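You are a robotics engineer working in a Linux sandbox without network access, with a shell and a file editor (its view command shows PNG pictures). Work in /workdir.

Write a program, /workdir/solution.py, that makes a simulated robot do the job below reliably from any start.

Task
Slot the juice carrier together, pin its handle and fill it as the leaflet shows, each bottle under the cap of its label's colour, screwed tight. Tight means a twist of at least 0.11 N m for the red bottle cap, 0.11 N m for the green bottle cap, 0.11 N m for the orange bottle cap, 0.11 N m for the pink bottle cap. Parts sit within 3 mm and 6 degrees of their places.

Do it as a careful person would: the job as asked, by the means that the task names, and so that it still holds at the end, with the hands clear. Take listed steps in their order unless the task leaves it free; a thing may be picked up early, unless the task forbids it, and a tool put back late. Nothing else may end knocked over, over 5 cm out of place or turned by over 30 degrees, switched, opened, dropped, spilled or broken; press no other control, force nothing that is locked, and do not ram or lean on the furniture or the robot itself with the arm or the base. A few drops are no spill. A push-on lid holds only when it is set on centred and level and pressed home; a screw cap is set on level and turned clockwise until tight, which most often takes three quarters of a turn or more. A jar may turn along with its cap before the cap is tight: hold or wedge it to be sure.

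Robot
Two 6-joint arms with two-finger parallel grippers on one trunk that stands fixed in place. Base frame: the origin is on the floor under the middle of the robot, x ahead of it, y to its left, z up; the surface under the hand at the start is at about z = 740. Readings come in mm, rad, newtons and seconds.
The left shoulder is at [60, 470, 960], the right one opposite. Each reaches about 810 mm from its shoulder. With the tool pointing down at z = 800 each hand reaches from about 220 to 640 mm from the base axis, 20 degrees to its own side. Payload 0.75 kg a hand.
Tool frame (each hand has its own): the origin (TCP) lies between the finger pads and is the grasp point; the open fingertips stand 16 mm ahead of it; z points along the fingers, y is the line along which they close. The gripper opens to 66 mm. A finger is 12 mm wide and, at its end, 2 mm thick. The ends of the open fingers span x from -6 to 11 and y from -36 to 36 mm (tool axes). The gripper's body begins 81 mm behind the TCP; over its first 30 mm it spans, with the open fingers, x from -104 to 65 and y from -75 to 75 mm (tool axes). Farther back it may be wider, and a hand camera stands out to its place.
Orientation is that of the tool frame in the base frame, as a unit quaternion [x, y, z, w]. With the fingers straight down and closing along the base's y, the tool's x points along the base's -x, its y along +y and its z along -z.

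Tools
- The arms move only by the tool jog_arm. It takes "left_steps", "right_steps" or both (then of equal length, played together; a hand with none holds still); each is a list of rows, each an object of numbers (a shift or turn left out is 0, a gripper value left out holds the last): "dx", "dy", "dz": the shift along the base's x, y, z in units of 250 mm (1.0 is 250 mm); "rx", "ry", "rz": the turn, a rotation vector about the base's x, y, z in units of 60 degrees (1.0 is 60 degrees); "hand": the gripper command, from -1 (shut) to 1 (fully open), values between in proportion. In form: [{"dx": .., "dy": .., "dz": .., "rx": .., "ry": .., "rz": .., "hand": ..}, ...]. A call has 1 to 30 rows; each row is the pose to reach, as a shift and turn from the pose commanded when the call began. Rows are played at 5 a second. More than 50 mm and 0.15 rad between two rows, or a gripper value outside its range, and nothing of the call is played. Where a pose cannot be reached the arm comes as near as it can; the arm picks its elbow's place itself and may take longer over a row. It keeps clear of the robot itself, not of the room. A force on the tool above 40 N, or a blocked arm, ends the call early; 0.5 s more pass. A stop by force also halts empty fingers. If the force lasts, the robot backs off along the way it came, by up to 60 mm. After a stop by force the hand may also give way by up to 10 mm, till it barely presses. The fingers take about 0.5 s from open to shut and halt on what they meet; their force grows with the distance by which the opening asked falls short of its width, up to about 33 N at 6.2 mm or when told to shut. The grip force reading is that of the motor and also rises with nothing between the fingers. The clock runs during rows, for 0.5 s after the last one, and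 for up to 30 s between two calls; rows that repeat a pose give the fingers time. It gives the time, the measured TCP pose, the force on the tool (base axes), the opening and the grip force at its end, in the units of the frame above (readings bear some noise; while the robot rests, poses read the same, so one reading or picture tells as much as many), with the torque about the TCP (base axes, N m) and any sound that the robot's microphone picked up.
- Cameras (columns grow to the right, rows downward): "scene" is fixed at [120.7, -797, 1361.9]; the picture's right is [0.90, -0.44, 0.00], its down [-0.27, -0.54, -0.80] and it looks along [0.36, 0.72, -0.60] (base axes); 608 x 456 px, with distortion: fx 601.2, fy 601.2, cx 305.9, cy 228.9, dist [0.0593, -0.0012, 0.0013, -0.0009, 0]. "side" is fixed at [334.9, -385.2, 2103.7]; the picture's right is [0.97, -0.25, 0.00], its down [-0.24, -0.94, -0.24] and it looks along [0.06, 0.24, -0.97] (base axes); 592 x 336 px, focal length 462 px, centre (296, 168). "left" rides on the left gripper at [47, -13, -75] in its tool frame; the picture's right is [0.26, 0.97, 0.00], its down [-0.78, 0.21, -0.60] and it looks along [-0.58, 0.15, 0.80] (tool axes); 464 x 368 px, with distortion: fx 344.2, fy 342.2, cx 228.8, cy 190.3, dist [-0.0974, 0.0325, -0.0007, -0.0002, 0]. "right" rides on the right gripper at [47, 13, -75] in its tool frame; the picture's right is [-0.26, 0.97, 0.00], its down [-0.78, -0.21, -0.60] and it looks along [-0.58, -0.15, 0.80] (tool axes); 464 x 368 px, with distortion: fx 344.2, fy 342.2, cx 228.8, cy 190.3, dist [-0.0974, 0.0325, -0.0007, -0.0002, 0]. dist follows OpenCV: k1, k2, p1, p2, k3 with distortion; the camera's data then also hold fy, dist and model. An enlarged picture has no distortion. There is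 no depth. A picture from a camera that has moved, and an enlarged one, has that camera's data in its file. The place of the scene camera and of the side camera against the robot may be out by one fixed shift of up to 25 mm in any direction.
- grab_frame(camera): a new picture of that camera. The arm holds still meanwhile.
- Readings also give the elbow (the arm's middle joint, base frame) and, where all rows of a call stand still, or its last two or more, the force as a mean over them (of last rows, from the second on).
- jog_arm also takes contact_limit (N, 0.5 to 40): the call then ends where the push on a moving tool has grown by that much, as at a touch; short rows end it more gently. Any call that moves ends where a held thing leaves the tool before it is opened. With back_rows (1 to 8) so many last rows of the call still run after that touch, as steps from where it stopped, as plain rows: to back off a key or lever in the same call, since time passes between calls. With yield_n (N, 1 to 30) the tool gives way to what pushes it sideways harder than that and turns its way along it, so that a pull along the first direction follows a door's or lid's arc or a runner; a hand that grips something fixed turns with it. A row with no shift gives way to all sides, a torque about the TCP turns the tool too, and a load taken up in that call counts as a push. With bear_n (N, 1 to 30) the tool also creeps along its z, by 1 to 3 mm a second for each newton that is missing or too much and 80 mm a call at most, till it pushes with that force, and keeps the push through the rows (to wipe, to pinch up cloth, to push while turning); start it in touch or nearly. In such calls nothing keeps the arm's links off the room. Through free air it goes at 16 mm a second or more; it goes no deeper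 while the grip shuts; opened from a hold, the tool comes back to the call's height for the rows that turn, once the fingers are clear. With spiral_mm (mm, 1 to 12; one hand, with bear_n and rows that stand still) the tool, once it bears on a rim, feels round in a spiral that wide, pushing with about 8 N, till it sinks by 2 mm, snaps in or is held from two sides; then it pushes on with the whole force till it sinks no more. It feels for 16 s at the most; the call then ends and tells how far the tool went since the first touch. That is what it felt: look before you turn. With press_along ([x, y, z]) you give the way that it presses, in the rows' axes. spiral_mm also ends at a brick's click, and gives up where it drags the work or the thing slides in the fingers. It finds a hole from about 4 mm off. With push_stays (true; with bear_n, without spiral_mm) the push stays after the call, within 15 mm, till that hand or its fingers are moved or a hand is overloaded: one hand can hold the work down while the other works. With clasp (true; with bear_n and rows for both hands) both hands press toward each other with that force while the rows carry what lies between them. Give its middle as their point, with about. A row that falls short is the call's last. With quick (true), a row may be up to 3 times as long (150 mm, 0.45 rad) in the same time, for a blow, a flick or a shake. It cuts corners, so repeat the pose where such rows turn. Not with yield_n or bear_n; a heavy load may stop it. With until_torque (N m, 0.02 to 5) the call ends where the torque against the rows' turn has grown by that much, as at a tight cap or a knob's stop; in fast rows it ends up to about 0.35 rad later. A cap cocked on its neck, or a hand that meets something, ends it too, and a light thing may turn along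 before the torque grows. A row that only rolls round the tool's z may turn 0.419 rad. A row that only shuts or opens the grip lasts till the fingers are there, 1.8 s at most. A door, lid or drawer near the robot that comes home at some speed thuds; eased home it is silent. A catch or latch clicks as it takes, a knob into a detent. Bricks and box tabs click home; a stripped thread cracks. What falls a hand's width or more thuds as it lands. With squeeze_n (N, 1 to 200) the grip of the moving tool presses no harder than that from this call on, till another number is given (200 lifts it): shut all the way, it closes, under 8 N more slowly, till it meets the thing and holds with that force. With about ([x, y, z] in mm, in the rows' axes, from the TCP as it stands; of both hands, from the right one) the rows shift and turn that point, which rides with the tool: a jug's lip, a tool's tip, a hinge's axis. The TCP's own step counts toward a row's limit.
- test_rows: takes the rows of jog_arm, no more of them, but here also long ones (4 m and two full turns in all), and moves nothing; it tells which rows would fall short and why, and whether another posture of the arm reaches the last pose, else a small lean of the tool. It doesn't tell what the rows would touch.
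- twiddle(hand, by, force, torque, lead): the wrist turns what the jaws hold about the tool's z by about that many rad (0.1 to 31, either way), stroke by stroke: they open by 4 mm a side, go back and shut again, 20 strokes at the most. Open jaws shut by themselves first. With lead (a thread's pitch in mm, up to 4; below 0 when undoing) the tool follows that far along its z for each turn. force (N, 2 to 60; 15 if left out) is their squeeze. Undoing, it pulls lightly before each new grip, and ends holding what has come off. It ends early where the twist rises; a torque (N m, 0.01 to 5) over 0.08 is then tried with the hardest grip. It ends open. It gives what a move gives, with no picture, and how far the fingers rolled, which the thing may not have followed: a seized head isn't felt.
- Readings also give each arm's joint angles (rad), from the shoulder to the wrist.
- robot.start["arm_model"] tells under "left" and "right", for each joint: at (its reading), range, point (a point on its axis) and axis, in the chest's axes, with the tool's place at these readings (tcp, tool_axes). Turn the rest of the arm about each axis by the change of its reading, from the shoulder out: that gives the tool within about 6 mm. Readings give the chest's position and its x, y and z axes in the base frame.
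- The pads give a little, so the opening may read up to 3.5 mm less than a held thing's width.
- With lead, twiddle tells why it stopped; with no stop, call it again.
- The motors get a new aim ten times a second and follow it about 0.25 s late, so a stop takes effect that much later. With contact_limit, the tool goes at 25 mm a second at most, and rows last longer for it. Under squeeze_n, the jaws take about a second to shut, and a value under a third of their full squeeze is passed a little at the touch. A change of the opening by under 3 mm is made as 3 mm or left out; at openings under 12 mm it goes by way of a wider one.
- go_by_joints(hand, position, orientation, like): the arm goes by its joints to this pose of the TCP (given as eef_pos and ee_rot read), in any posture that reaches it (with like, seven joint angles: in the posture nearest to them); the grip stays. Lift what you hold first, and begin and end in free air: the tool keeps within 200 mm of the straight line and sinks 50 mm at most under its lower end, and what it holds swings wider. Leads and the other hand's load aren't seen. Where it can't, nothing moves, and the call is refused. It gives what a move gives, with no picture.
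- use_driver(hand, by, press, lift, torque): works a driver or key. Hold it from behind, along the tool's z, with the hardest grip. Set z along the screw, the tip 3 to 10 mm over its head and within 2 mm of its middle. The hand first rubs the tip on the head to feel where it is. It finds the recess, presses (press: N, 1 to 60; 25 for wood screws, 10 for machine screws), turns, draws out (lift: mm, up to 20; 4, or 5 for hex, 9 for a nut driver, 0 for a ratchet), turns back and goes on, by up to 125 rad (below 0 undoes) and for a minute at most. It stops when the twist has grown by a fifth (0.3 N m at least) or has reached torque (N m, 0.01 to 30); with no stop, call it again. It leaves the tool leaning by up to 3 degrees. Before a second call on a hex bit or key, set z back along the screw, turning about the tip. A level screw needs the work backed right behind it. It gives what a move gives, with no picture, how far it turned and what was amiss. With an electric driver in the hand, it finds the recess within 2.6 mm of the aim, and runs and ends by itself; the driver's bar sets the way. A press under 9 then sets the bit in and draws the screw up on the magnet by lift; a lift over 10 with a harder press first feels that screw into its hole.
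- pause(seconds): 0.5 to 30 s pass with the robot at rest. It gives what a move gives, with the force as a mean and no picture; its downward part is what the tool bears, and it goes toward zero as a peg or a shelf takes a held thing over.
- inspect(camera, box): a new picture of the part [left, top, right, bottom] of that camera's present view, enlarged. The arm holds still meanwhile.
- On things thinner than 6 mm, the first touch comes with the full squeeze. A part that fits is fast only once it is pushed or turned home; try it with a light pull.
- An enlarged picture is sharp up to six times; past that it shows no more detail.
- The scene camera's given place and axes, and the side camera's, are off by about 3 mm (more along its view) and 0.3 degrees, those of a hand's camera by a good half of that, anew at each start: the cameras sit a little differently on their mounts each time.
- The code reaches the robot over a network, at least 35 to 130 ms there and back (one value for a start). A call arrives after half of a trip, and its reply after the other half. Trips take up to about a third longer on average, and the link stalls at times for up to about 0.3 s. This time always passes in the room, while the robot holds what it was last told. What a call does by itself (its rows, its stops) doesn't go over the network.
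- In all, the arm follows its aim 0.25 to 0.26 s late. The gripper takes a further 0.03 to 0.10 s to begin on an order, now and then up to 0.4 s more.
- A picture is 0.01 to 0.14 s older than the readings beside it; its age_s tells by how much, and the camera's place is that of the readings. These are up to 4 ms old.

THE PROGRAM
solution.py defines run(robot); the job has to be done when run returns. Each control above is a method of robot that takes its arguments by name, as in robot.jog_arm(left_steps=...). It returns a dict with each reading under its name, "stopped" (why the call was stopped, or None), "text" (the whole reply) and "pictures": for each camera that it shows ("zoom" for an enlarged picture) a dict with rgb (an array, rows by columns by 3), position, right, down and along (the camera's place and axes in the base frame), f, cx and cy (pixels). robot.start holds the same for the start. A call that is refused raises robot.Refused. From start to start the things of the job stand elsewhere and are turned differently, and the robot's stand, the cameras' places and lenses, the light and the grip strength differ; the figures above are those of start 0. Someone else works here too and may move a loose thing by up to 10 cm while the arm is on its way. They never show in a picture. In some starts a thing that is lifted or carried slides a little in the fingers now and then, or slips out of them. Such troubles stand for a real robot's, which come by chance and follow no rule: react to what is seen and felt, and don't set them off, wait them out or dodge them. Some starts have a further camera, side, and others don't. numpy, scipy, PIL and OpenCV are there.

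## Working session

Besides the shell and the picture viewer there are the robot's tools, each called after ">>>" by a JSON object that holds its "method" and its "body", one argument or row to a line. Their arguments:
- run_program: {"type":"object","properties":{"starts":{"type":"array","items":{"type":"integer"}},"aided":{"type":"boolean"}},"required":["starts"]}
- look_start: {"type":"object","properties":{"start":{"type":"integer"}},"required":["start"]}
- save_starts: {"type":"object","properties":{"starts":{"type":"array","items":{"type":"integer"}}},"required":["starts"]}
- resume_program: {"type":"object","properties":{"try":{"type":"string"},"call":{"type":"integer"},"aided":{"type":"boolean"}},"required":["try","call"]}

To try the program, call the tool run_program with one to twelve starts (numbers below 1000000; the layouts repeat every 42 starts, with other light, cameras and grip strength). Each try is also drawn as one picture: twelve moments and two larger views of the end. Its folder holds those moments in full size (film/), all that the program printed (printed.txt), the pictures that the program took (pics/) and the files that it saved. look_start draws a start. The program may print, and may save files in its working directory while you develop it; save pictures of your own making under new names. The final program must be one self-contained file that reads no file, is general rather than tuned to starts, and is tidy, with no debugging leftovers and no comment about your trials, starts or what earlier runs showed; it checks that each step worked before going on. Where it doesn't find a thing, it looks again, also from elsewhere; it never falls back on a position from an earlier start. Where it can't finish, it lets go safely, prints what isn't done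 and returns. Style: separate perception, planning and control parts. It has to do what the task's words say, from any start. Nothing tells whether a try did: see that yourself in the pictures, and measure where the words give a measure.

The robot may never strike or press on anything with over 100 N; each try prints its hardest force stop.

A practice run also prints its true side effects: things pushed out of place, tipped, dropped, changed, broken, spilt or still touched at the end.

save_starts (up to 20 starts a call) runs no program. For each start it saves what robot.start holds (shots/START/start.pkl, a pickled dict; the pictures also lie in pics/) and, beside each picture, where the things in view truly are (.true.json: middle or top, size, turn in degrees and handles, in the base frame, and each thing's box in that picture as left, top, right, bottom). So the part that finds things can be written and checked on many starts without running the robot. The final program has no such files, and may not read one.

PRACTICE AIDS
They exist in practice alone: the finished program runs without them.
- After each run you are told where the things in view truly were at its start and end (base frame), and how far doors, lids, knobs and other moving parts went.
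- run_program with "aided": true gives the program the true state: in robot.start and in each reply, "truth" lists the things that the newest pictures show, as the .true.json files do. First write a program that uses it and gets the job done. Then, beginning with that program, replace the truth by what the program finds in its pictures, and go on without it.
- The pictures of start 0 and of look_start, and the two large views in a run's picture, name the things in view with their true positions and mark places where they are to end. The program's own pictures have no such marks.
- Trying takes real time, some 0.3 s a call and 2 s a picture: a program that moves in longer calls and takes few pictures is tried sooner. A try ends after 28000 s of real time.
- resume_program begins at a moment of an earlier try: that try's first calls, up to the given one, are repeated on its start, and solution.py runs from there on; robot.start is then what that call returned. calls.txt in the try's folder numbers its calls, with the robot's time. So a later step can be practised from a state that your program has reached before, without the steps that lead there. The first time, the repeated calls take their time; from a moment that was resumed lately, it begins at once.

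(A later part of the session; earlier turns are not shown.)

```bash
cd /workdir && for s in 1 28 31 2 3 5; do echo "=========== $s"; grep -E "^== step|TROUBLE|AUDIT|^drag|!c|wring|TRUE|FAILED" runs/031_start$s/log.txt | cut -c1-330; done
```

```text
=========== 1
== step 0 finding the things call 0 t 0 real 0
== step 1 bringing the floor within reach call 59 t 84.5 real 92
drag plan (left 2.86 19 [pink bottle, green cap])
drag plan (left 2.16 19 [green cap])
drag plan (left 1.46 19 [])
drag plan (left 1.46 19 [])
drag None [-2.0 2.7 0.2 | -0.3 0.0 -0.6]
drag None [0.9 1.2 -0.4 | -0.2 -0.2 0.0]
dragged None [1.7 2.5 -0.6 | -0.2 0.1 -0.1]
== step 2 slotting in board 1 (cross) call 145 t 236.2 real 247
== step 3 slotting in board 2 (cross) call 183 t 277.5 real 287
== step 4 slotting in board 3 (cross) call 222 t 317.6 real 321
== step 5 slotting in board 4 (side) call 262 t 358.2 real 358
== step 6 slotting in board 5 (side) call 305 t 406.3 real 400
== step 7 slotting in board 6 (handle) call 349 t 459.7 real 448
AUDIT cross boa [-0.2  0.4  1. ] y0 t0 | cross boa [0. 0. 1.] y0 t0 | cross boa [ 0.2 -0.4  1. ] y0 t0 | side boar [ 0.5 -0.2  1. ] y0 t0 | side boar [ 0.5 -0.8  1. ] y-1 t0 | handle bo [1.  0.1 1. ] y0 t0
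== step 8 bringing the hole for pin 1 within reach call 412 t 530.9 real 534
drag plan (right 1.44 9 [])
drag plan (right 1.44 9 [])
drag None [-2.7 -3.3 -2.3 | 0.3 -0.1 1.4]
dragged None [-0.6 -2.0 0.7 | 0.9 0.4 1.8]
== step 9 pushing pin 1 home call 440 t 578.6 real 588
TROUBLE 0 OutOfReach('the pin cannot be reached') 478 (fit_pin) (reach)
drag plan (right 1.37 7 [orange bottle])
drag plan (right 0.67 7 [])
drag plan (right 0.67 7 [])
drag None [0.2 -1.9 -2.1 | -0.0 0.2 1.8]
dragged None [1.2 -3.4 -0.3 | 0.3 0.2 2.5]
== step 10 bringing the hole for pin 2 within reach call 601 t 799.8 real 777
== step 11 pushing pin 2 home call 603 t 799.8 real 786
TROUBLE 0 Missing('the pin is not where it should be') 676 (squeeze) (seating)
AUDIT cross boa [0.1 0.5 1. ] y0 t0 | cross boa [0. 0. 1.] y0 t0 | cross boa [-0.1 -0.5  1. ] y0 t0 | side boar [-0.5  0.1  1. ] y0 t0 | side boar [0.  0.8 1. ] y0 t0 | handle bo [0. 0. 1.] y0 t0 | locking p [ 0.1 -0.9  0.8] y0 t2 | locking p [-0.5 -0.3  0.8] y-1 t15
== step 12 bringing the cells within reach call 764 t 1052.5 real 969
drag plan (right 1.66 13 [green cap])
drag plan (right 0.96 13 [])
drag plan (right 0.96 13 [])
drag None [1.7 -0.8 -0.9 | 0.5 0.1 -1.6]
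drag None [1.0 2.8 -0.9 | 0.7 0.1 -0.1]
dragged None [2.3 0.8 -2.3 | 0.1 -0.1 -0.3]
== step 13 standing the orange bottle in its cell call 823 t 1150.0 real 1058
== step 14 standing the pink bottle in its cell call 867 t 1205.7 real 1111
== step 15 standing the red bottle in its cell call 913 t 1269.0 real 1169
== step 16 standing the green bottle in its cell call 995 t 1378.8 real 1255
AUDIT cross boa [-0.1 -0.3  1. ] y0 t0 | cross boa [-0.  0.  1.] y0 t0 | cross boa [0.1 0.3 1. ] y0 t0 | side boar [ 0.3 -0.1  1. ] y0 t0 | side boar [-0.3  0.1  1. ] y0 t0 | handle bo [-0.  0.  1.] y0 t0 | locking p [-0.3  0.5  0.8] y0 t15 | locking p [-0.6 -1.7  0.8] y0 t15 | pomegrana [-0.3  1.3  1.2] y0 t0 | apple jui [0.7 0
== step 17 screwing the orange cap on call 1075 t 1486.2 real 1348
  TRUE view | off [-1.2 -1.7] byaw 105.00 0 cap z 853.00 0 yaw -150.00 rel 105.00
  TRUE view | off [-3.1 -3.8] byaw 31.00 0 cap z 849.00 0 yaw -23.00 rel -54.00
== step 18 tightening the orange cap call 1214 t 1696.7 real 1577
  TRUE view | off [-3.1 -3.8] byaw 31.00 0 cap z 849.00 0 yaw -23.00 rel -54.00
   wring 840.09 0.01 0.24 None drawn 2.08 [-1.6 -1.8 -1.6] [ 4.1  6.  21.9]
  TRUE top 18.0 842.1 rock 0.8 | off [4.4 4.6] byaw 19.00 0 cap z 849.00 0 yaw -45.00 rel -64.00
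   wring 839.77 -0.06 0.13 None drawn 1.36 [ 0.1 -1.4  0. ] [ 9.5 10.8 22.9]
  TRUE top 18.0 840.8 rock 1.2 | off [4.4 4.6] byaw 10.00 0 cap z 849.00 0 yaw -56.00 rel -66.00
   wring 840.16 0.05 0.26 None drawn -1.35 [-0.8  1.5  0.6] [10.7 12.7 21.4]
  TRUE top 18.0 840.5 rock 1.5 | off [4.4 4.6] byaw 7.00 0 cap z 849.00 0 yaw -59.00 rel -66.00
   wring 839.98 -0.05 0.11 None drawn -0.41 [-2.1  0.8  0.3] [ 7.   9.  21.8]
  TRUE top 18.0 840.9 rock 1.2 | off [4.5 3.6] byaw 1.00 0 cap z 849.00 0 yaw -65.00 rel -66.00
== step 19 screwing the pink cap on call 1275 t 1790.2 real 1679
TROUBLE 0 Trouble('the pink cap does not go in') 1335 (transfer) (put)
  TRUE view | off [ 0.3 -1.3] byaw -91.00 0
  TRUE view | off [0.4 0.7] byaw -174.00 0
== step 20 tightening the pink cap call 1481 t 2092.8 real 2038
  TRUE view | off [0.4 0.7] byaw -174.00 0
   wring 840.36 0.01 0.24 None drawn 3.69 [-1.  -3.6 -1.8] [11.1 10.7 20.5]
  TRUE top 18.0 842.6 rock 0.8 | off [2.6 4.5] byaw 173.00 0
   wring 840.24 -0.07 0.22 None drawn -0.92 [-2.4  1.4 -0.1] [ 9.9 12.8 20.4]
  TRUE top 18.0 841.1 rock 1.5 | off [2.6 4.5] byaw 170.00 0
   wring 840.16 -0.06 0.18 None drawn -0.33 [-2.9  0.9  0.5] [10.7 12.6 22.2]
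  TRUE top 18.0 840.9 rock 1.4 | off [2.6 4.5] byaw 166.00 0
   wring 840.27 -0.05 0.13 None drawn 0.13 [-1.1  0.1  0.2] [11.4 12.4 23. ]
  TRUE top 18.0 840.9 rock 1.3 | off [1.6 4.6] byaw 160.00 0
== step 21 screwing the red cap on call 1536 t 2175.8 real 2125
TROUBLE 0 Trouble('the red cap does not go in') 1608 (transfer) (put)
  TRUE view | off [ 4.3 -2.6] byaw 167.00 0 cap z 853.00 0 yaw -50.00 rel 143.00
  TRUE view | off [-0.3  5.7] byaw 105.00 0 cap z 849.00 0 yaw 153.00 rel 48.00
== step 22 tightening the red cap call 1773 t 2516.7 real 2492
  TRUE view | off [-0.3  5.7] byaw 105.00 0 cap z 849.00 0 yaw 153.00 rel 48.00
   wring 839.88 0.04 0.02 None drawn 1.65 [ 0.1  1.7 -2.9] [-14.    8.4  27.9]
  TRUE top 18.0 842.5 rock 0.8 | off [4.6 4.4] byaw 105.00 0 cap z 849.00 0 yaw 117.00 rel 12.00
   wring 839.67 0.03 0.08 None drawn 2.27 [ 0.5  2.2 -1.7] [-13.    9.9  27.6]
  TRUE top 18.0 841.0 rock 1.1 | off [3.7 5.5] byaw 103.00 0 cap z 849.00 0 yaw 82.00 rel -21.00
   wring 839.27 0.05 0.14 None drawn -2.98 [-4.6 -1.6 -0.9] [-15.3   9.3  28.7]
  TRUE top 18.0 840.4 rock 1.6 | off [1.6 4.6] byaw 87.00 0 cap z 849.00 0 yaw 60.00 rel -27.00
   wring 839.33 0.05 0.07 None drawn -2.72 [-3.9 -1.6 -0.8] [-14.1   9.3  28.3]
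  TRUE top 18.0 840.0 rock 1.0 | off [-2.4  4.8] byaw 64.00 0 cap z 849.00 0 yaw 38.00 rel -26.00
   wring 839.28 -0.09 0.02 None drawn -1.12 [-1.6 -0.7 -0.8] [-14.    9.5  28.2]
  TRUE top 18.0 840.0 rock 0.4 | off [-4.3  5.9] byaw 44.00 0 cap z 849.00 0 yaw 11.00 rel -33.00
   wring 839.21 -0.03 -0.02 None drawn 1.40 [ 0.6  1.3 -0.5] [-14.3   8.9  26.8]
  TRUE top 18.0 840.0 rock 0.2 | off [-4.4  4.9] byaw 13.00 0 cap z 848.00 0 yaw -24.00 rel -37.00
   wring 839.06 0.02 0.02 None drawn -0.36 [-0.8 -0.1 -0.9] [-13.7   9.5  28.1]
  TRUE top 18.0 839.9 rock 0.5 | off [-4.4  4.9] byaw -9.00 0 cap z 848.00 0 yaw -46.00 rel -37.00
   wring 838.92 -0.04 0.10 None drawn 0.22 [ 0.3  0.1 -0.4] [-12.5   9.   27.9]
  TRUE top 18.0 839.8 rock 0.4 | off [-4.4  4.9] byaw -38.00 0 cap z 848.00 0 yaw -75.00 rel -37.00
   wring 839.29 0.06 0.13 None drawn -2.04 [-2.  -1.5 -0.5] [-13.6   8.6  29.2]
  TRUE top 18.0 839.6 rock 0.5 | off [-4.4  4.9] byaw -60.00 0 cap z 848.00 0 yaw -97.00 rel -37.00
== step 23 screwing the green cap on call 1885 t 2684.7 real 2656
  TRUE view | off [ 0.9 -3.6] byaw -38.00 0 cap z 853.00 0 yaw -140.00 rel -102.00
  TRUE view | off [0.5 2.4] byaw -43.00 0 cap z 849.00 0 yaw 131.00 rel 174.00
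== step 24 tightening the green cap call 2027 t 2888.5 real 2848
  TRUE view | off [0.5 2.4] byaw -43.00 0 cap z 849.00 0 yaw 131.00 rel 174.00
   wring 840.13 0.08 -0.15 None drawn 2.23 [-1.5  2.4 -1.7] [-5.3  3.4 27.9]
  TRUE top 18.0 842.0 rock 0.8 | off [4.4 4.6] byaw -44.00 0 cap z 849.00 0 yaw 101.00 rel 145.00
   wring 840.02 0.06 -0.11 None drawn 1.53 [-1.6  1.7 -0.9] [-8.5  8.4 28.6]
  TRUE top 18.0 840.8 rock 1.2 | off [4.4 4.6] byaw -44.00 0 cap z 849.00 0 yaw 70.00 rel 114.00
   wring 839.37 0.00 -0.11 None drawn 2.24 [-1.8  2.4 -0.9] [-3.4  4.9 28.4]
  TRUE top 18.0 840.7 rock 1.6 | off [5.4 4.7] byaw -46.00 0 cap z 849.00 0 yaw 47.00 rel 93.00
   wring 839.08 0.05 0.10 None drawn 3.51 [-2.9  3.7 -0.4] [-5.3  4.9 28.9]
  TRUE top 18.0 840.1 rock 2.0 | off [5.5 3.7] byaw -56.00 0 cap z 848.00 0 yaw 22.00 rel 78.00
   wring 839.36 0.01 -0.07 None drawn 1.49 [-3.9  1.8  0.3] [-7.6  8.7 28.6]
  TRUE top 18.0 839.8 rock 2.7 | off [4.5 2.6] byaw -71.00 0 cap z 848.00 0 yaw 7.00 rel 78.00
   !c2105 jog_arm stopped in row 7 (left hand): the force on the tool passed its limit at 40 N (the readings are from after the stop); the commanded pose is now the measured one ['stopped in row 7 (left hand): the force on the tool passed its limit at 40 N (the readings are from after the stop); the commanded pose is now the mea
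  TRUE top 18.0 840.1 rock 3.0 | off [4.5 2.6] byaw -71.00 0 cap z 848.00 0 yaw 8.00 rel 79.00
   wring 839.61 0.02 0.05 None drawn 3.41 [-1.9  3.5  0.1] [-8.1  9.5 27.1]
  TRUE top 16.0 840.1 rock 3.0 | off [4.6 0.6] byaw -95.00 0 cap z 848.00 0 yaw -17.00 rel 78.00
   wring 839.68 0.02 0.02 None drawn 0.66 [-4.5  1.  -0.1] [-9.   9.1 26.1]
  TRUE top 16.0 840.3 rock 3.7 | off [ 4.8 -1.4] byaw -111.00 0 cap z 848.00 0 yaw -33.00 rel 78.00
   wring 839.76 -0.03 -0.03 None drawn 0.91 [-4.4  1.2 -0.3] [-6.   5.4 26.6]
  TRUE top 16.0 840.4 rock 3.8 | off [ 4.8 -2.4] byaw -130.00 0 cap z 848.00 0 yaw -51.00 rel 79.00
   wring 839.94 -0.01 0.05 None drawn 1.25 [-4.1  1.6  0.1] [-8.4  9.2 26.5]
  TRUE top 16.0 840.5 rock 4.0 | off [ 4.8 -2.4] byaw -136.00 0 cap z 848.00 0 yaw -58.00 rel 78.00
   wring 839.88 0.04 0.01 None drawn 1.92 [-4.4  2.3 -0.2] [-8.1  7.7 23.2]
  TRUE top 16.0 840.6 rock 4.0 | off [ 4.8 -2.4] byaw -146.00 0 cap z 848.00 0 yaw -67.00 rel 79.00
   wring 839.88 0.02 0.04 None drawn -0.32 [-4.5  0.  -0.1] [-9.   8.3 25.1]
  TRUE top 16.0 840.6 rock 4.0 | off [ 4.9 -3.4] byaw -152.00 0 cap z 848.00 0 yaw -74.00 rel 78.00
   wring 839.90 0.02 0.02 None drawn -0.86 [-4.3 -0.6 -0.5] [-7.5  8.5 26.4]
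  TRUE top 16.0 840.6 rock 3.9 | off [ 4.9 -4.4] byaw -166.00 0 cap z 848.00 0 yaw -88.00 rel 78.00
   wring 839.70 -0.04 -0.04 None drawn 0.39 [-4.   0.7 -0.6] [-7.8  8.5 23.8]
  TRUE top 16.0 840.6 rock 3.8 | off [ 4.9 -4.4] byaw -179.00 0 cap z 848.00 0 yaw -100.00 rel 79.00
TROUBLE 0 Trouble('the green cap does not get tight') 2180 (tighten_cap) (tighten)
  TRUE view | off [ 4.9 -4.4] byaw -179.00 0 cap z 848.00 0 yaw -100.00 rel 79.00
   wring 839.30 -0.07 -0.23 None drawn 5.92 [ 0.1  6.1 -3.1] [-11.2  12.4  29.1]
  TRUE top 18.0 842.1 rock 0.8 | off [4.5 2.6] byaw 177.00 0 cap z 848.00 0 yaw -105.00 rel 78.00
   wring 839.56 -0.02 -0.05 None drawn -0.24 [-3.7  0.8 -0.8] [-8.8  8.2 30. ]
  TRUE top 18.0 840.6 rock 2.0 | off [5.6 1.7] byaw 164.00 0 cap z 848.00 0 yaw -118.00 rel 78.00
   wring 839.41 0.03 -0.01 None drawn 0.96 [-3.3  1.9 -0.6] [-10.4   8.1  29.4]
  TRUE top 18.0 840.3 rock 1.9 | off [5.6 1.7] byaw 161.00 0 cap z 848.00 0 yaw -120.00 rel 79.00
   wring 839.30 0.03 0.08 None drawn 0.73 [-2.8  1.5 -0.6] [-10.6   8.7  28.6]
  TRUE top 18.0 840.1 rock 2.1 | off [4.5 2.6] byaw 156.00 0 cap z 848.00 0 yaw -126.00 rel 78.00
   wring 839.50 -0.01 -0.04 None drawn 1.30 [-2.4  2.  -0.1] [-10.1   8.5  29.7]
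  TRUE top 18.0 840.0 rock 2.3 | off [4.5 2.6] byaw 150.00 0 cap z 848.00 0 yaw -132.00 rel 78.00
   wring 839.40 0.07 0.12 None drawn -1.03 [-4.2  0.1 -0.5] [-10.3   8.7  29.9]
  TRUE top 18.0 840.2 rock 2.5 | off [4.6 1.6] byaw 140.00 0 cap z 848.00 0 yaw -141.00 rel 79.00
   wring 839.54 0.05 -0.07 None drawn -0.32 [-3.   0.5 -0.2] [-9.1  8.1 29.1]
  TRUE top 18.0 840.1 rock 2.3 | off [4.6 1.6] byaw 134.00 0 cap z 848.00 0 yaw -147.00 rel 79.00
   wring 839.55 0.11 0.11 None drawn -0.31 [-3.   0.5 -0.5] [-8.5  8.2 29.2]
  TRUE top 18.0 840.2 rock 2.3 | off [4.6 1.6] byaw 131.00 0 cap z 848.00 0 yaw -151.00 rel 78.00
AUDIT cross boa [ 0.9 -0.3  1. ] y0 t2 | cross boa [ 1.  -0.1  1. ] y0 t2 | cross boa [ 1.  -0.8  1. ] y0 t2 | side boar [ 1.2 -1.1  1. ] y0 t0 | side boar [ 1.7 -0.   1. ] y0 t0 | handle bo [ 1.  -0.1  1. ] y0 t0 | locking p [ 0.6 -2.5  0.8] y0 t15 | locking p [ 0.4 -1.7  0.8] y0 t15 | !!pomegrana [ 5.4 -5.   1.2] y0 t0 | !!app
== step 25 centring the orange bottle call 2297 t 3278.1 real 3260
  TRUE view | off [2.5 3.5] byaw 1.00 0 cap z 849.00 0 yaw -65.00 rel -66.00
  TRUE view | off [ 1.8 -1.5] byaw 1.00 0 cap z 849.00 0 yaw -65.00 rel -66.00
  TRUE view | off [-0.3 -0.6] byaw 1.00 0 cap z 849.00 0 yaw -65.00 rel -66.00
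== step 26 centring the pink bottle call 2342 t 3339.2 real 3302
  TRUE view | off [3.6 3.5] byaw 159.00 0
  TRUE view | off [-1.6 -0.2] byaw 158.00 0
  TRUE view | off [-0.6 -0.3] byaw 158.00 0
== step 27 centring the red bottle call 2385 t 3391.2 real 3340
  TRUE view | off [-5.4  5. ] byaw -60.00 0 cap z 848.00 0 yaw -97.00 rel -37.00
  TRUE view | off [-2.7 -2.2] byaw -59.00 0 cap z 848.00 0 yaw -97.00 rel -38.00
  TRUE view | off [-1.6  0.8] byaw -59.00 0 cap z 848.00 0 yaw -97.00 rel -38.00
== step 28 centring the green bottle call 2432 t 3452.3 real 3388
  TRUE view | off [4.6 1.6] byaw 131.00 0 cap z 848.00 0 yaw -151.00 rel 78.00
  TRUE view | off [ 0.8 -1.6] byaw 131.00 0 cap z 848.00 0 yaw -151.00 rel 78.00
  TRUE view | off [-0.3 -0.6] byaw 131.00 0 cap z 848.00 0 yaw -150.00 rel 79.00
AUDIT cross boa [ 0.9 -0.3  1. ] y0 t0 | cross boa [ 0.9 -1.1  1. ] y0 t0 | cross boa [ 1.  -0.8  1. ] y0 t0 | side boar [ 1.2 -1.1  1. ] y0 t0 | side boar [0.7 0.  1. ] y0 t1 | handle bo [ 1.  -0.1  1. ] y0 t0 | locking p [ 0.6 -2.5  0.8] y0 t15 | locking p [ 0.4 -1.7  0.8] y0 t15 | pomegrana [ 1.6 -0.8  1.2] y0 t0 | apple jui 
== step 29 taking the hands away call 2472 t 3499.3 real 3420
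=========== 28
== step 0 finding the things call 0 t 0 real 0
== step 1 bringing the floor within reach call 59 t 84.6 real 97
== step 2 slotting in board 1 (cross) call 61 t 84.6 real 131
== step 3 slotting in board 2 (cross) call 113 t 172.5 real 201
== step 4 slotting in board 3 (cross) call 163 t 235.7 real 267
== step 5 slotting in board 4 (side) call 202 t 285.7 real 312
== step 6 slotting in board 5 (side) call 240 t 334.7 real 356
== step 7 slotting in board 6 (handle) call 280 t 387.0 real 403
AUDIT cross boa [-0.6  0.2  1. ] y0 t0 | cross boa [ 0. -0.  1.] y0 t0 | cross boa [-0.4 -0.1  1. ] y0 t0 | side boar [-0.2 -0.6  1. ] y0 t0 | side boar [ 0.1 -0.4  1. ] y0 t0 | handle bo [-1.   0.2  1. ] y0 t0
== step 8 bringing the hole for pin 1 within reach call 341 t 459.9 real 486
== step 9 pushing pin 1 home call 343 t 459.9 real 499
== step 10 bringing the hole for pin 2 within reach call 458 t 651.2 real 648
drag plan (left 1.62 13 [orange bottle])
drag plan (left 0.92 13 [])
drag plan (left 0.92 13 [])
drag None [-2.5 4.2 -4.9 | -0.4 -0.1 -1.6]
drag None [-2.5 1.8 -5.7 | 0.3 -0.5 0.2]
dragged None [-5.5 3.5 0.0 | -0.1 -0.3 -0.5]
== step 11 pushing pin 2 home call 517 t 734.6 real 730
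AUDIT cross boa [-0.5 -0.3  1. ] y0 t0 | cross boa [-0.  0.  1.] y0 t0 | cross boa [-0.3  1.   1. ] y0 t0 | side boar [-0.4  0.1  1. ] y0 t0 | side boar [-0.3  0.5  1. ] y0 t0 | handle bo [-0.  0.  1.] y0 t0 | locking p [-0.3 -2.3  0.8] y2 t15 | locking p [-0.3  0.3  0.8] y0 t3
== step 12 bringing the cells within reach call 626 t 903.7 real 855
drag plan (left 0.63 7 [])
< truncated lines 191-382 >
...z 848.00 0 yaw 26.00 rel -57.00
== step 28 centring the green bottle call 1869 t 2586.9 real 2559
  TRUE view | off [ 4.1 -3.5] byaw -106.00 0 cap z 848.00 0 yaw 71.00 rel 177.00
  TRUE view | off [-4.7 -0.8] byaw -104.00 0 cap z 848.00 0 yaw 72.00 rel 176.00
  TRUE view | off [-4.6  0.2] byaw -104.00 0 cap z 848.00 0 yaw 72.00 rel 176.00
  TRUE view | off [-0.8 -2.1] byaw -104.00 0 cap z 848.00 0 yaw 73.00 rel 177.00
AUDIT cross boa [-0.2 -0.5  1. ] y0 t0 | cross boa [0. 0. 1.] y0 t0 | cross boa [-0.8 -0.5  1. ] y0 t0 | side boar [-0.4 -0.2  1. ] y0 t0 | side boar [-0.5 -0.8  1. ] y0 t0 | handle bo [-1.  -0.1  1. ] y0 t0 | locking p [-0.5 -1.5  0.8] y-1 t15 | locking p [ 0.3 -2.8  0.8] y-2 t15 | pomegrana [-0.9  0.6  1.2] y0 t0 | apple jui [
== step 29 taking the hands away call 1938 t 2663.1 real 2612
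=========== 2
== step 0 finding the things call 0 t 0 real 0
== step 1 bringing the floor within reach call 59 t 90.7 real 107
== step 2 slotting in board 1 (cross) call 61 t 90.7 real 131
== step 3 slotting in board 2 (cross) call 99 t 164.7 real 179
== step 4 slotting in board 3 (cross) call 139 t 212.6 real 232
== step 5 slotting in board 4 (side) call 184 t 269.2 real 284
== step 6 slotting in board 5 (side) call 225 t 317.3 real 327
== step 7 slotting in board 6 (handle) call 287 t 393.7 real 396
AUDIT cross boa [ 0.9 -0.6  1. ] y0 t0 | cross boa [ 1.1 -0.9  1. ] y0 t0 | cross boa [ 0.2 -0.4  1. ] y0 t0 | side boar [ 0.6 -0.1  1. ] y0 t0 | side boar [0.4 0.2 1. ] y0 t0 | handle bo [ 1.1 -0.9  1. ] y0 t0
== step 8 bringing the hole for pin 1 within reach call 352 t 469.2 real 481
== step 9 pushing pin 1 home call 354 t 469.2 real 493
== step 10 bringing the hole for pin 2 within reach call 444 t 602.5 real 619
drag plan (left 0.63 6 [])
drag plan (left 0.63 6 [])
drag None [6.1 5.0 -2.5 | -0.3 0.3 -0.4]
drag None [-1.9 -1.6 -0.4 | -0.1 0.3 -0.3]
dragged None [-0.2 -0.9 -0.2 | -0.4 0.2 -0.2]
== step 11 pushing pin 2 home call 471 t 643.3 real 665
TROUBLE 0 OutOfReach('there is no room to set the pin down') 473 (transfer) (berth)
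drag plan (left 1.17 10 [])
drag plan (left 1.17 10 [])
drag None [0.4 1.1 -3.0 | -0.3 0.1 -1.5]
dragged None [-0.4 0.6 -0.9 | -0.7 -0.3 -1.9]
TROUBLE 1 OutOfReach('there is no room to set the pin down') 506 (transfer) (berth)
drag plan (right 1.48 5 [])
drag plan (right 1.48 5 [])
drag None [0.9 11.0 -2.9 | -0.7 0.2 -0.1]
drag None [-1.2 -5.0 -1.4 | -0.1 0.1 0.3]
dragged None [1.0 -2.7 -1.7 | 0.1 0.2 0.4]
TROUBLE 2 OutOfReach('there is no room to set the pin down') 541 (transfer) (berth)
drag plan (right 1.48 5 [])
drag plan (right 1.48 5 [])
drag None [-3.5 -14.7 1.1 | 0.9 -0.0 0.7]
drag None [0.7 4.1 -1.1 | 0.3 0.1 -0.2]
dragged None [1.3 1.9 -0.8 | -0.1 -0.1 -0.0]
TROUBLE 3 OutOfReach('there is no room to set the pin down') 578 (transfer) (berth)
drag plan (right 1.51 5 [])
drag plan (right 1.51 5 [])
drag None [2.6 12.2 -3.1 | -0.8 0.3 -0.4]
drag None [-1.4 3.2 -1.0 | -0.8 0.2 0.0]
dragged None [1.6 0.6 -1.5 | -0.2 0.3 -0.3]
TROUBLE 4 OutOfReach('there is no room to set the pin down') 614 (transfer) (berth)
=========== 3
== step 0 finding the things call 0 t 0 real 0
== step 1 bringing the floor within reach call 59 t 78.1 real 97
drag plan (left 1.84 13 [pink bottle])
drag plan (left 1.14 13 [])
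drag plan (left 1.14 13 [])
drag None [3.5 4.3 -2.8 | -0.7 -0.0 -1.4]
drag None [0.5 -1.6 -1.6 | 0.2 0.1 0.2]
dragged None [1.1 -1.3 -2.0 | -0.3 -0.1 0.4]
== step 2 slotting in board 1 (cross) call 117 t 174.3 real 194
== step 3 slotting in board 2 (cross) call 173 t 241.0 real 270
== step 4 slotting in board 3 (cross) call 214 t 285.1 real 307
== step 5 slotting in board 4 (side) call 272 t 350.3 real 369
== step 6 slotting in board 5 (side) call 315 t 398.8 real 412
== step 7 slotting in board 6 (handle) call 360 t 452.1 real 466
AUDIT cross boa [ 0.5 -0.2  1. ] y0 t0 | cross boa [0. 0. 1.] y0 t0 | cross boa [0.5 0.3 1. ] y0 t0 | side boar [1.2 0.7 1. ] y0 t0 | side boar [0.7 0.6 1. ] y0 t1 | handle bo [1.  0.1 1. ] y0 t0
== step 8 bringing the hole for pin 1 within reach call 408 t 503.0 real 528
== step 9 pushing pin 1 home call 410 t 503.0 real 544
TROUBLE 0 Trouble('the pin does not sit in its place') 531 (carry_out) (fit_pin)
== step 10 bringing the hole for pin 2 within reach call 541 t 686.1 real 681
== step 11 pushing pin 2 home call 543 t 686.1 real 688
AUDIT cross boa [-0.3 -0.4  1. ] y0 t1 | cross boa [0. 0. 1.] y0 t1 | cross boa [-0.5 -0.7  1. ] y0 t1 | side boar [-0.6 -0.5  1. ] y0 t0 | side boar [-0.3 -0.6  1. ] y0 t0 | handle bo [0. 0. 1.] y0 t0 | locking p [-0.3 -1.   0.8] y0 t3 | locking p [ 0.6 -2.3  0.8] y1 t15
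== step 12 bringing the cells within reach call 652 t 825.9 real 803
drag plan (left 1.13 17 [])
drag plan (left 1.13 17 [])
drag None [-2.0 1.5 -1.0 | -0.1 -0.1 0.8]
drag None [-0.6 -0.6 -1.3 | -0.4 -0.1 -0.4]
dragged None [-1.1 0.7 0.4 | -0.1 -0.1 -0.1]
== step 13 standing the orange bottle in its cell call 680 t 864.2 real 841
== step 14 standing the pink bottle in its cell call 757 t 969.6 real 920
== step 15 standing the red bottle in its cell call 803 t 1021.4 real 968
== step 16 standing the green bottle in its cell call 852 t 1083.9 real 1023
TROUBLE 0 OutOfReach('there is no room to set the green bottle down') 854 (transfer) (berth)
drag plan (left 1.38 7 [])
drag plan (left 1.38 7 [])
drag None [-1.9 5.6 -0.1 | -1.2 0.1 0.3]
drag None [-2.9 -2.0 -2.1 | -1.0 0.2 0.4]
dragged None [-1.8 5.9 0.3 | -0.4 0.5 -0.3]
TROUBLE 1 OutOfReach('there is no room to set the green bottle down') 889 (transfer) (berth)
drag plan (left 1.25 6 [])
drag plan (left 1.25 6 [])
drag None [2.4 -7.4 -3.5 | 0.5 -0.0 -0.5]
drag None [3.2 -1.8 -3.3 | 0.7 0.1 0.5]
dragged None [4.6 -1.8 -2.9 | 0.2 0.0 0.5]
TROUBLE 2 OutOfReach('there is no room to set the green bottle down') 925 (transfer) (berth)
drag plan (left 0.68 6 [])
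drag plan (left 0.68 6 [])
drag None [6.2 -7.9 -3.0 | 0.3 0.1 0.4]
drag None [1.6 -0.5 -1.6 | 0.2 0.3 0.3]
dragged None [3.9 -0.8 -1.8 | 0.3 -0.2 0.1]
TROUBLE 3 OutOfReach('there is no room to set the green bottle down') 959 (transfer) (berth)
drag plan (left 1.54 11 [])
drag plan (left 1.54 11 [])
drag None [-5.6 6.7 2.7 | -1.0 0.0 -0.5]
drag None [-5.0 0.6 2.4 | -0.8 -0.2 0.0]
dragged None [-3.7 4.1 2.3 | -0.4 0.1 -0.3]
TROUBLE 4 OutOfReach('there is no room to set the green bottle down') 996 (transfer) (berth)
=========== 5
== step 0 finding the things call 0 t 0 real 0
== step 1 bringing the floor within reach call 60 t 91.6 real 102
drag plan (right 1.71 17 [green bottle])
drag plan (right 1.01 17 [])
drag plan (right 1.01 17 [])
drag None [-0.4 0.8 -2.3 | 0.0 -0.1 -0.3]
dragged None [-0.3 2.4 -0.4 | 0.1 0.0 -0.3]
== step 2 slotting in board 1 (cross) call 112 t 188.0 real 209
== step 3 slotting in board 2 (cross) call 157 t 253.5 real 274
== step 4 slotting in board 3 (cross) call 210 t 317.0 real 327
== step 5 slotting in board 4 (side) call 248 t 357.5 real 362
== step 6 slotting in board 5 (side) call 287 t 405.3 real 403
== step 7 slotting in board 6 (handle) call 327 t 461.2 real 450
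AUDIT cross boa [1.  0.1 1. ] y0 t0 | cross boa [1. 1. 1.] y0 t0 | cross boa [1.  0.9 1. ] y0 t0 | side boar [0.9 1.  1. ] y0 t0 | side boar [1.1 1.  1. ] y0 t0 | handle bo [1. 1. 1.] y0 t1
== step 8 bringing the hole for pin 1 within reach call 378 t 525.8 real 522
drag plan (right 1.85 35 [])
drag plan (right 1.85 35 [])
drag None [-12.1 -0.0 -0.5 | -0.0 -0.3 0.0]
drag None [-8.1 -0.3 -3.0 | -0.1 -0.3 -0.8]
dragged None [-10.2 -0.8 1.7 | -0.6 0.2 -1.2]
== step 9 pushing pin 1 home call 407 t 582.1 real 593
== step 10 bringing the hole for pin 2 within reach call 485 t 698.5 real 683
== step 11 pushing pin 2 home call 487 t 698.5 real 699
AUDIT cross boa [0.4 0.2 1. ] y0 t0 | cross boa [ 0. -0.  1.] y0 t0 | cross boa [-0.4 -0.2  1. ] y0 t0 | side boar [-0.2  0.4  1. ] y0 t0 | side boar [0.9 0.3 1. ] y0 t0 | handle bo [ 0. -0.  1.] y0 t0 | locking p [ 0.4 -0.5  0.8] y3 t15 | locking p [-0.  -1.3  0.8] y0 t2
== step 12 bringing the cells within reach call 597 t 863.8 real 826
drag plan (right 0.82 15 [])
drag plan (right 0.82 15 [])
drag None [-0.9 0.6 -0.5 | -0.1 -0.1 -2.0]
drag None [-0.3 0.7 -1.0 | -0.2 -0.0 -0.1]
dragged None [-0.4 1.3 0.1 | 0.2 -0.2 -1.0]
== step 13 standing the orange bottle in its cell call 622 t 907.1 real 875
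== step 14 standing the pink bottle in its cell call 669 t 967.7 real 928
== step 15 standing the red bottle in its cell call 715 t 1027.2 real 979
== step 16 standing the green bottle in its cell call 763 t 1088.3 real 1034
AUDIT cross boa [ 0.6 -0.4  1. ] y0 t0 | cross boa [-0.  0.  1.] y0 t0 | cross boa [-0.1 -0.5  1. ] y0 t0 | side boar [-0.  -0.8  1. ] y0 t0 | side boar [-0.4 -0.6  1. ] y0 t0 | handle bo [ 0.5 -0.9  1. ] y-1 t0 | locking p [ 0.4 -2.1  0.8] y3 t15 | locking p [ 0.1 -0.9  0.8] y0 t5 | pomegrana [-0.2  0.3  1.2] y0 t0 | apple jui 
== step 17 screwing the orange cap on call 811 t 1153.9 real 1089
  TRUE view | off [ 3.3 -1.6] byaw -134.00 0 cap z 853.00 0 yaw -18.00 rel 116.00
  TRUE view | off [ 2.8 -2.5] byaw 144.00 0 cap z 849.00 0 yaw 101.00 rel -43.00
== step 18 tightening the orange cap call 941 t 1365.3 real 1309
  TRUE view | off [ 2.8 -2.5] byaw 144.00 0 cap z 849.00 0 yaw 101.00 rel -43.00
   wring 839.29 -0.01 0.20 None drawn 0.71 [ 0.2 -0.8 -2.5] [ 6.4  6.8 19. ]
  TRUE top 18.0 841.3 rock 0.8 | off [4.2 2.4] byaw 134.00 0 cap z 849.00 0 yaw 85.00 rel -49.00
   wring 839.24 -0.01 0.15 None drawn -0.83 [-1.   0.1 -1.3] [ 5.5  4.3 20.9]
  TRUE top 18.0 840.0 rock 0.9 | off [ 4.1 -2.1] byaw 110.00 0 cap z 849.00 0 yaw 57.00 rel -53.00
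   wring 839.13 0.03 0.18 None drawn -0.21 [-0.7 -0.4 -1.2] [ 6.1  6.5 19.9]
  TRUE top 18.0 839.9 rock 0.8 | off [ 4.6 -1.2] byaw 102.00 0 cap z 849.00 0 yaw 49.00 rel -53.00
   wring 839.02 0.01 0.21 None drawn -1.25 [-1.6  0.1 -0.9] [ 3.5  5.3 19.5]
  TRUE top 18.0 839.8 rock 0.7 | off [ 4.1 -4.3] byaw 85.00 0 cap z 849.00 0 yaw 31.00 rel -54.00
== step 19 screwing the pink cap on call 1006 t 1457.0 real 1401
  TRUE view | off [ 2.9 -1.2] byaw 68.00 0 cap z 747.00 0 yaw 49.00 rel -19.00
  TRUE view | off [ 2.9 -3.4] byaw -19.00 0 cap z 747.00 0 yaw 49.00 rel 68.00
== step 20 tightening the pink cap call 1143 t 1665.4 real 1631
  TRUE view | off [ 2.9 -3.4] byaw -19.00 0 cap z 747.00 0 yaw 49.00 rel 68.00
   wring 838.96 0.01 0.33 None drawn -2.12 [-3.4 -0.4 -1.9] [ 6.9  8.  19.5]
  TRUE top 18.0 841.4 rock 0.8 | off [4.6 4.2] byaw -26.00 0 cap z 747.00 0 yaw 49.00 rel 75.00
   wring 838.75 0.01 0.27 None drawn -1.30 [-2.4 -0.5 -0.9] [ 7.   7.9 21.9]
  TRUE top 18.0 839.9 rock 0.4 | off [4.6 4.2] byaw -30.00 0 cap z 747.00 0 yaw 49.00 rel 79.00
   wring 838.72 -0.00 0.23 None drawn -0.43 [-1.9 -1.3 -0.5] [ 6.2  5.8 23.9]
  TRUE top 18.0 839.5 rock 0.1 | off [4.6 4.2] byaw -38.00 0 cap z 747.00 0 yaw 49.00 rel 87.00
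   wring 838.53 -0.02 0.14 None drawn -0.55 [-1.9 -1.1 -0.5] [ 6.5  7.5 23.9]
  TRUE top 18.0 839.4 rock 0.0 | off [3.7 3.7] byaw -45.00 0 cap z 747.00 0 yaw 49.00 rel 94.00
== step 21 screwing the red cap on call 1205 t 1755.8 real 1730
  TRUE view | off [1.5 1.5] byaw -1.00 0 cap z 853.00 0 yaw 86.00 rel 87.00
  TRUE view | off [1.  4.6] byaw -63.00 0 cap z 849.00 0 yaw -138.00 rel -75.00
== step 22 tightening the red cap call 1324 t 1934.3 real 1935
  TRUE view | off [1.  4.6] byaw -63.00 0 cap z 849.00 0 yaw -138.00 rel -75.00
   wring 838.84 0.02 0.32 None drawn -1.85 [ 1.5 -1.2 -2. ] [ -4.2 -12.   28.1]
  TRUE top 18.0 840.8 rock 0.8 | off [1.  4.6] byaw -74.00 0 cap z 849.00 0 yaw -156.00 rel -82.00
   wring 838.71 -0.07 0.20 None drawn -2.20 [ 2.1 -1.  -0.9] [ -5.5 -13.2  27.7]
  TRUE top 18.0 839.5 rock 0.4 | off [-0.3  5.1] byaw -87.00 0 cap z 849.00 0 yaw -173.00 rel -86.00
   wring 838.42 -0.03 0.27 None drawn -0.75 [ 0.9 -0.2 -0.7] [ -5.4 -14.   27.5]
  TRUE top 18.0 839.4 rock -0.0 | off [-2.2  5.9] byaw -109.00 0 cap z 849.00 0 yaw 164.00 rel -87.00
   wring 838.68 0.02 0.31 None drawn -0.64 [ 0.4 -0.5 -0.5] [ -6.3 -15.2  27.5]
  TRUE top 18.0 839.1 rock -0.2 | off [-3.5  6.3] byaw -137.00 0 cap z 849.00 0 yaw 136.00 rel -87.00
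== step 23 screwing the green cap on call 1382 t 2025.2 real 2046
  TRUE view | off [ 1.9 -3.4] byaw -59.00 0 cap z 853.00 0 yaw 77.00 rel 136.00
  TRUE view | off [1.5 0.2] byaw -125.00 0 cap z 849.00 0 yaw -152.00 rel -27.00
== step 24 tightening the green cap call 1496 t 2212.4 real 2247
  TRUE view | off [1.5 0.2] byaw -125.00 0 cap z 849.00 0 yaw -152.00 rel -27.00
   wring 839.01 0.07 0.19 None drawn 0.53 [-1.9 -1.3 -2.3] [-1.6 -7.1 26.9]
  TRUE top 18.0 840.8 rock 0.8 | off [5.6 1.4] byaw -140.00 0 cap z 849.00 0 yaw -179.00 rel -39.00
   wring 838.71 0.05 0.11 None drawn 4.27 [-4.5  1.4 -1.3] [-4.2 -7.5 26.4]
  TRUE top 18.0 839.7 rock 0.9 | off [ 4.6 -0.4] byaw -150.00 0 cap z 849.00 0 yaw 169.00 rel -41.00
   wring 838.70 0.03 0.27 None drawn 0.16 [-1.5 -1.4 -0.5] [-2.2 -9.2 30.3]
  TRUE top 18.0 839.4 rock 1.8 | off [ 4.1 -3.5] byaw -173.00 0 cap z 848.00 0 yaw 143.00 rel -44.00
   wring 838.84 0.06 0.29 None drawn -0.50 [-1.8 -2.7 -0.5] [-3.2 -8.8 29. ]
  TRUE top 18.0 839.4 rock 1.8 | off [ 4.5 -4.8] byaw 176.00 0 cap z 848.00 0 yaw 132.00 rel -44.00
AUDIT cross boa [ 0.1 -0.4  1. ] y0 t1 | cross boa [0. 0. 1.] y0 t1 | cross boa [-0.1  0.4  1. ] y0 t1 | side boar [0.4 0.1 1. ] y0 t1 | side boar [-0.4 -0.1  1. ] y0 t0 | handle bo [0. 0. 1.] y0 t1 | locking p [ 0.2 -2.7  0.8] y3 t15 | locking p [-0.1 -0.7  0.8] y3 t15 | !!pomegrana [ 2.6 -4.6  1.2] y0 t0 | !!apple jui [4.5 4.8
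== step 25 centring the orange bottle call 1556 t 2307.3 real 2354
  TRUE view | off [ 4.1 -3.5] byaw 84.00 0 cap z 849.00 0 yaw 31.00 rel -53.00
  TRUE view | off [1.5 0.2] byaw 84.00 0 cap z 849.00 0 yaw 31.00 rel -53.00
  TRUE view | off [0.6 0.6] byaw 84.00 0 cap z 849.00 0 yaw 31.00 rel -53.00
== step 26 centring the pink bottle call 1602 t 2370.0 real 2398
  TRUE view | off [3.2 4.3] byaw -45.00 0 cap z 747.00 0 yaw 49.00 rel 94.00
  TRUE view | off [-0.7 -1.2] byaw -45.00 0 cap z 747.00 0 yaw 49.00 rel 94.00
== step 27 centring the red bottle call 1627 t 2400.2 real 2420
  TRUE view | off [-2.6  4.6] byaw -137.00 0 cap z 849.00 0 yaw 136.00 rel -87.00
  TRUE view | off [2.  0.2] byaw -137.00 0 cap z 849.00 0 yaw 136.00 rel -87.00
  TRUE view | off [-0.2 -2.1] byaw -137.00 0 cap z 849.00 0 yaw 136.00 rel -87.00
== step 28 centring the green bottle call 1674 t 2466.4 real 2463
  TRUE view | off [ 4.5 -4.8] byaw 176.00 0 cap z 848.00 0 yaw 132.00 rel -44.00
  TRUE view | off [ 0.1 -0.3] byaw 177.00 0 cap z 848.00 0 yaw 133.00 rel -44.00
AUDIT cross boa [ 0.1 -0.4  1. ] y0 t1 | cross boa [0. 0. 1.] y0 t0 | cross boa [-0.1  0.4  1. ] y0 t0 | side boar [0.4 0.1 1. ] y0 t2 | side boar [-0.4 -0.1  1. ] y0 t0 | handle bo [0. 0. 1.] y0 t1 | locking p [ 0.2 -2.7  0.8] y3 t15 | locking p [-0.1 -0.7  0.8] y3 t15 | pomegrana [0.2 2.1 1.2] y0 t0 | apple jui [0.1 0.3 1.2] y
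== step 29 taking the hands away call 1702 t 2498.8 real 2486
```

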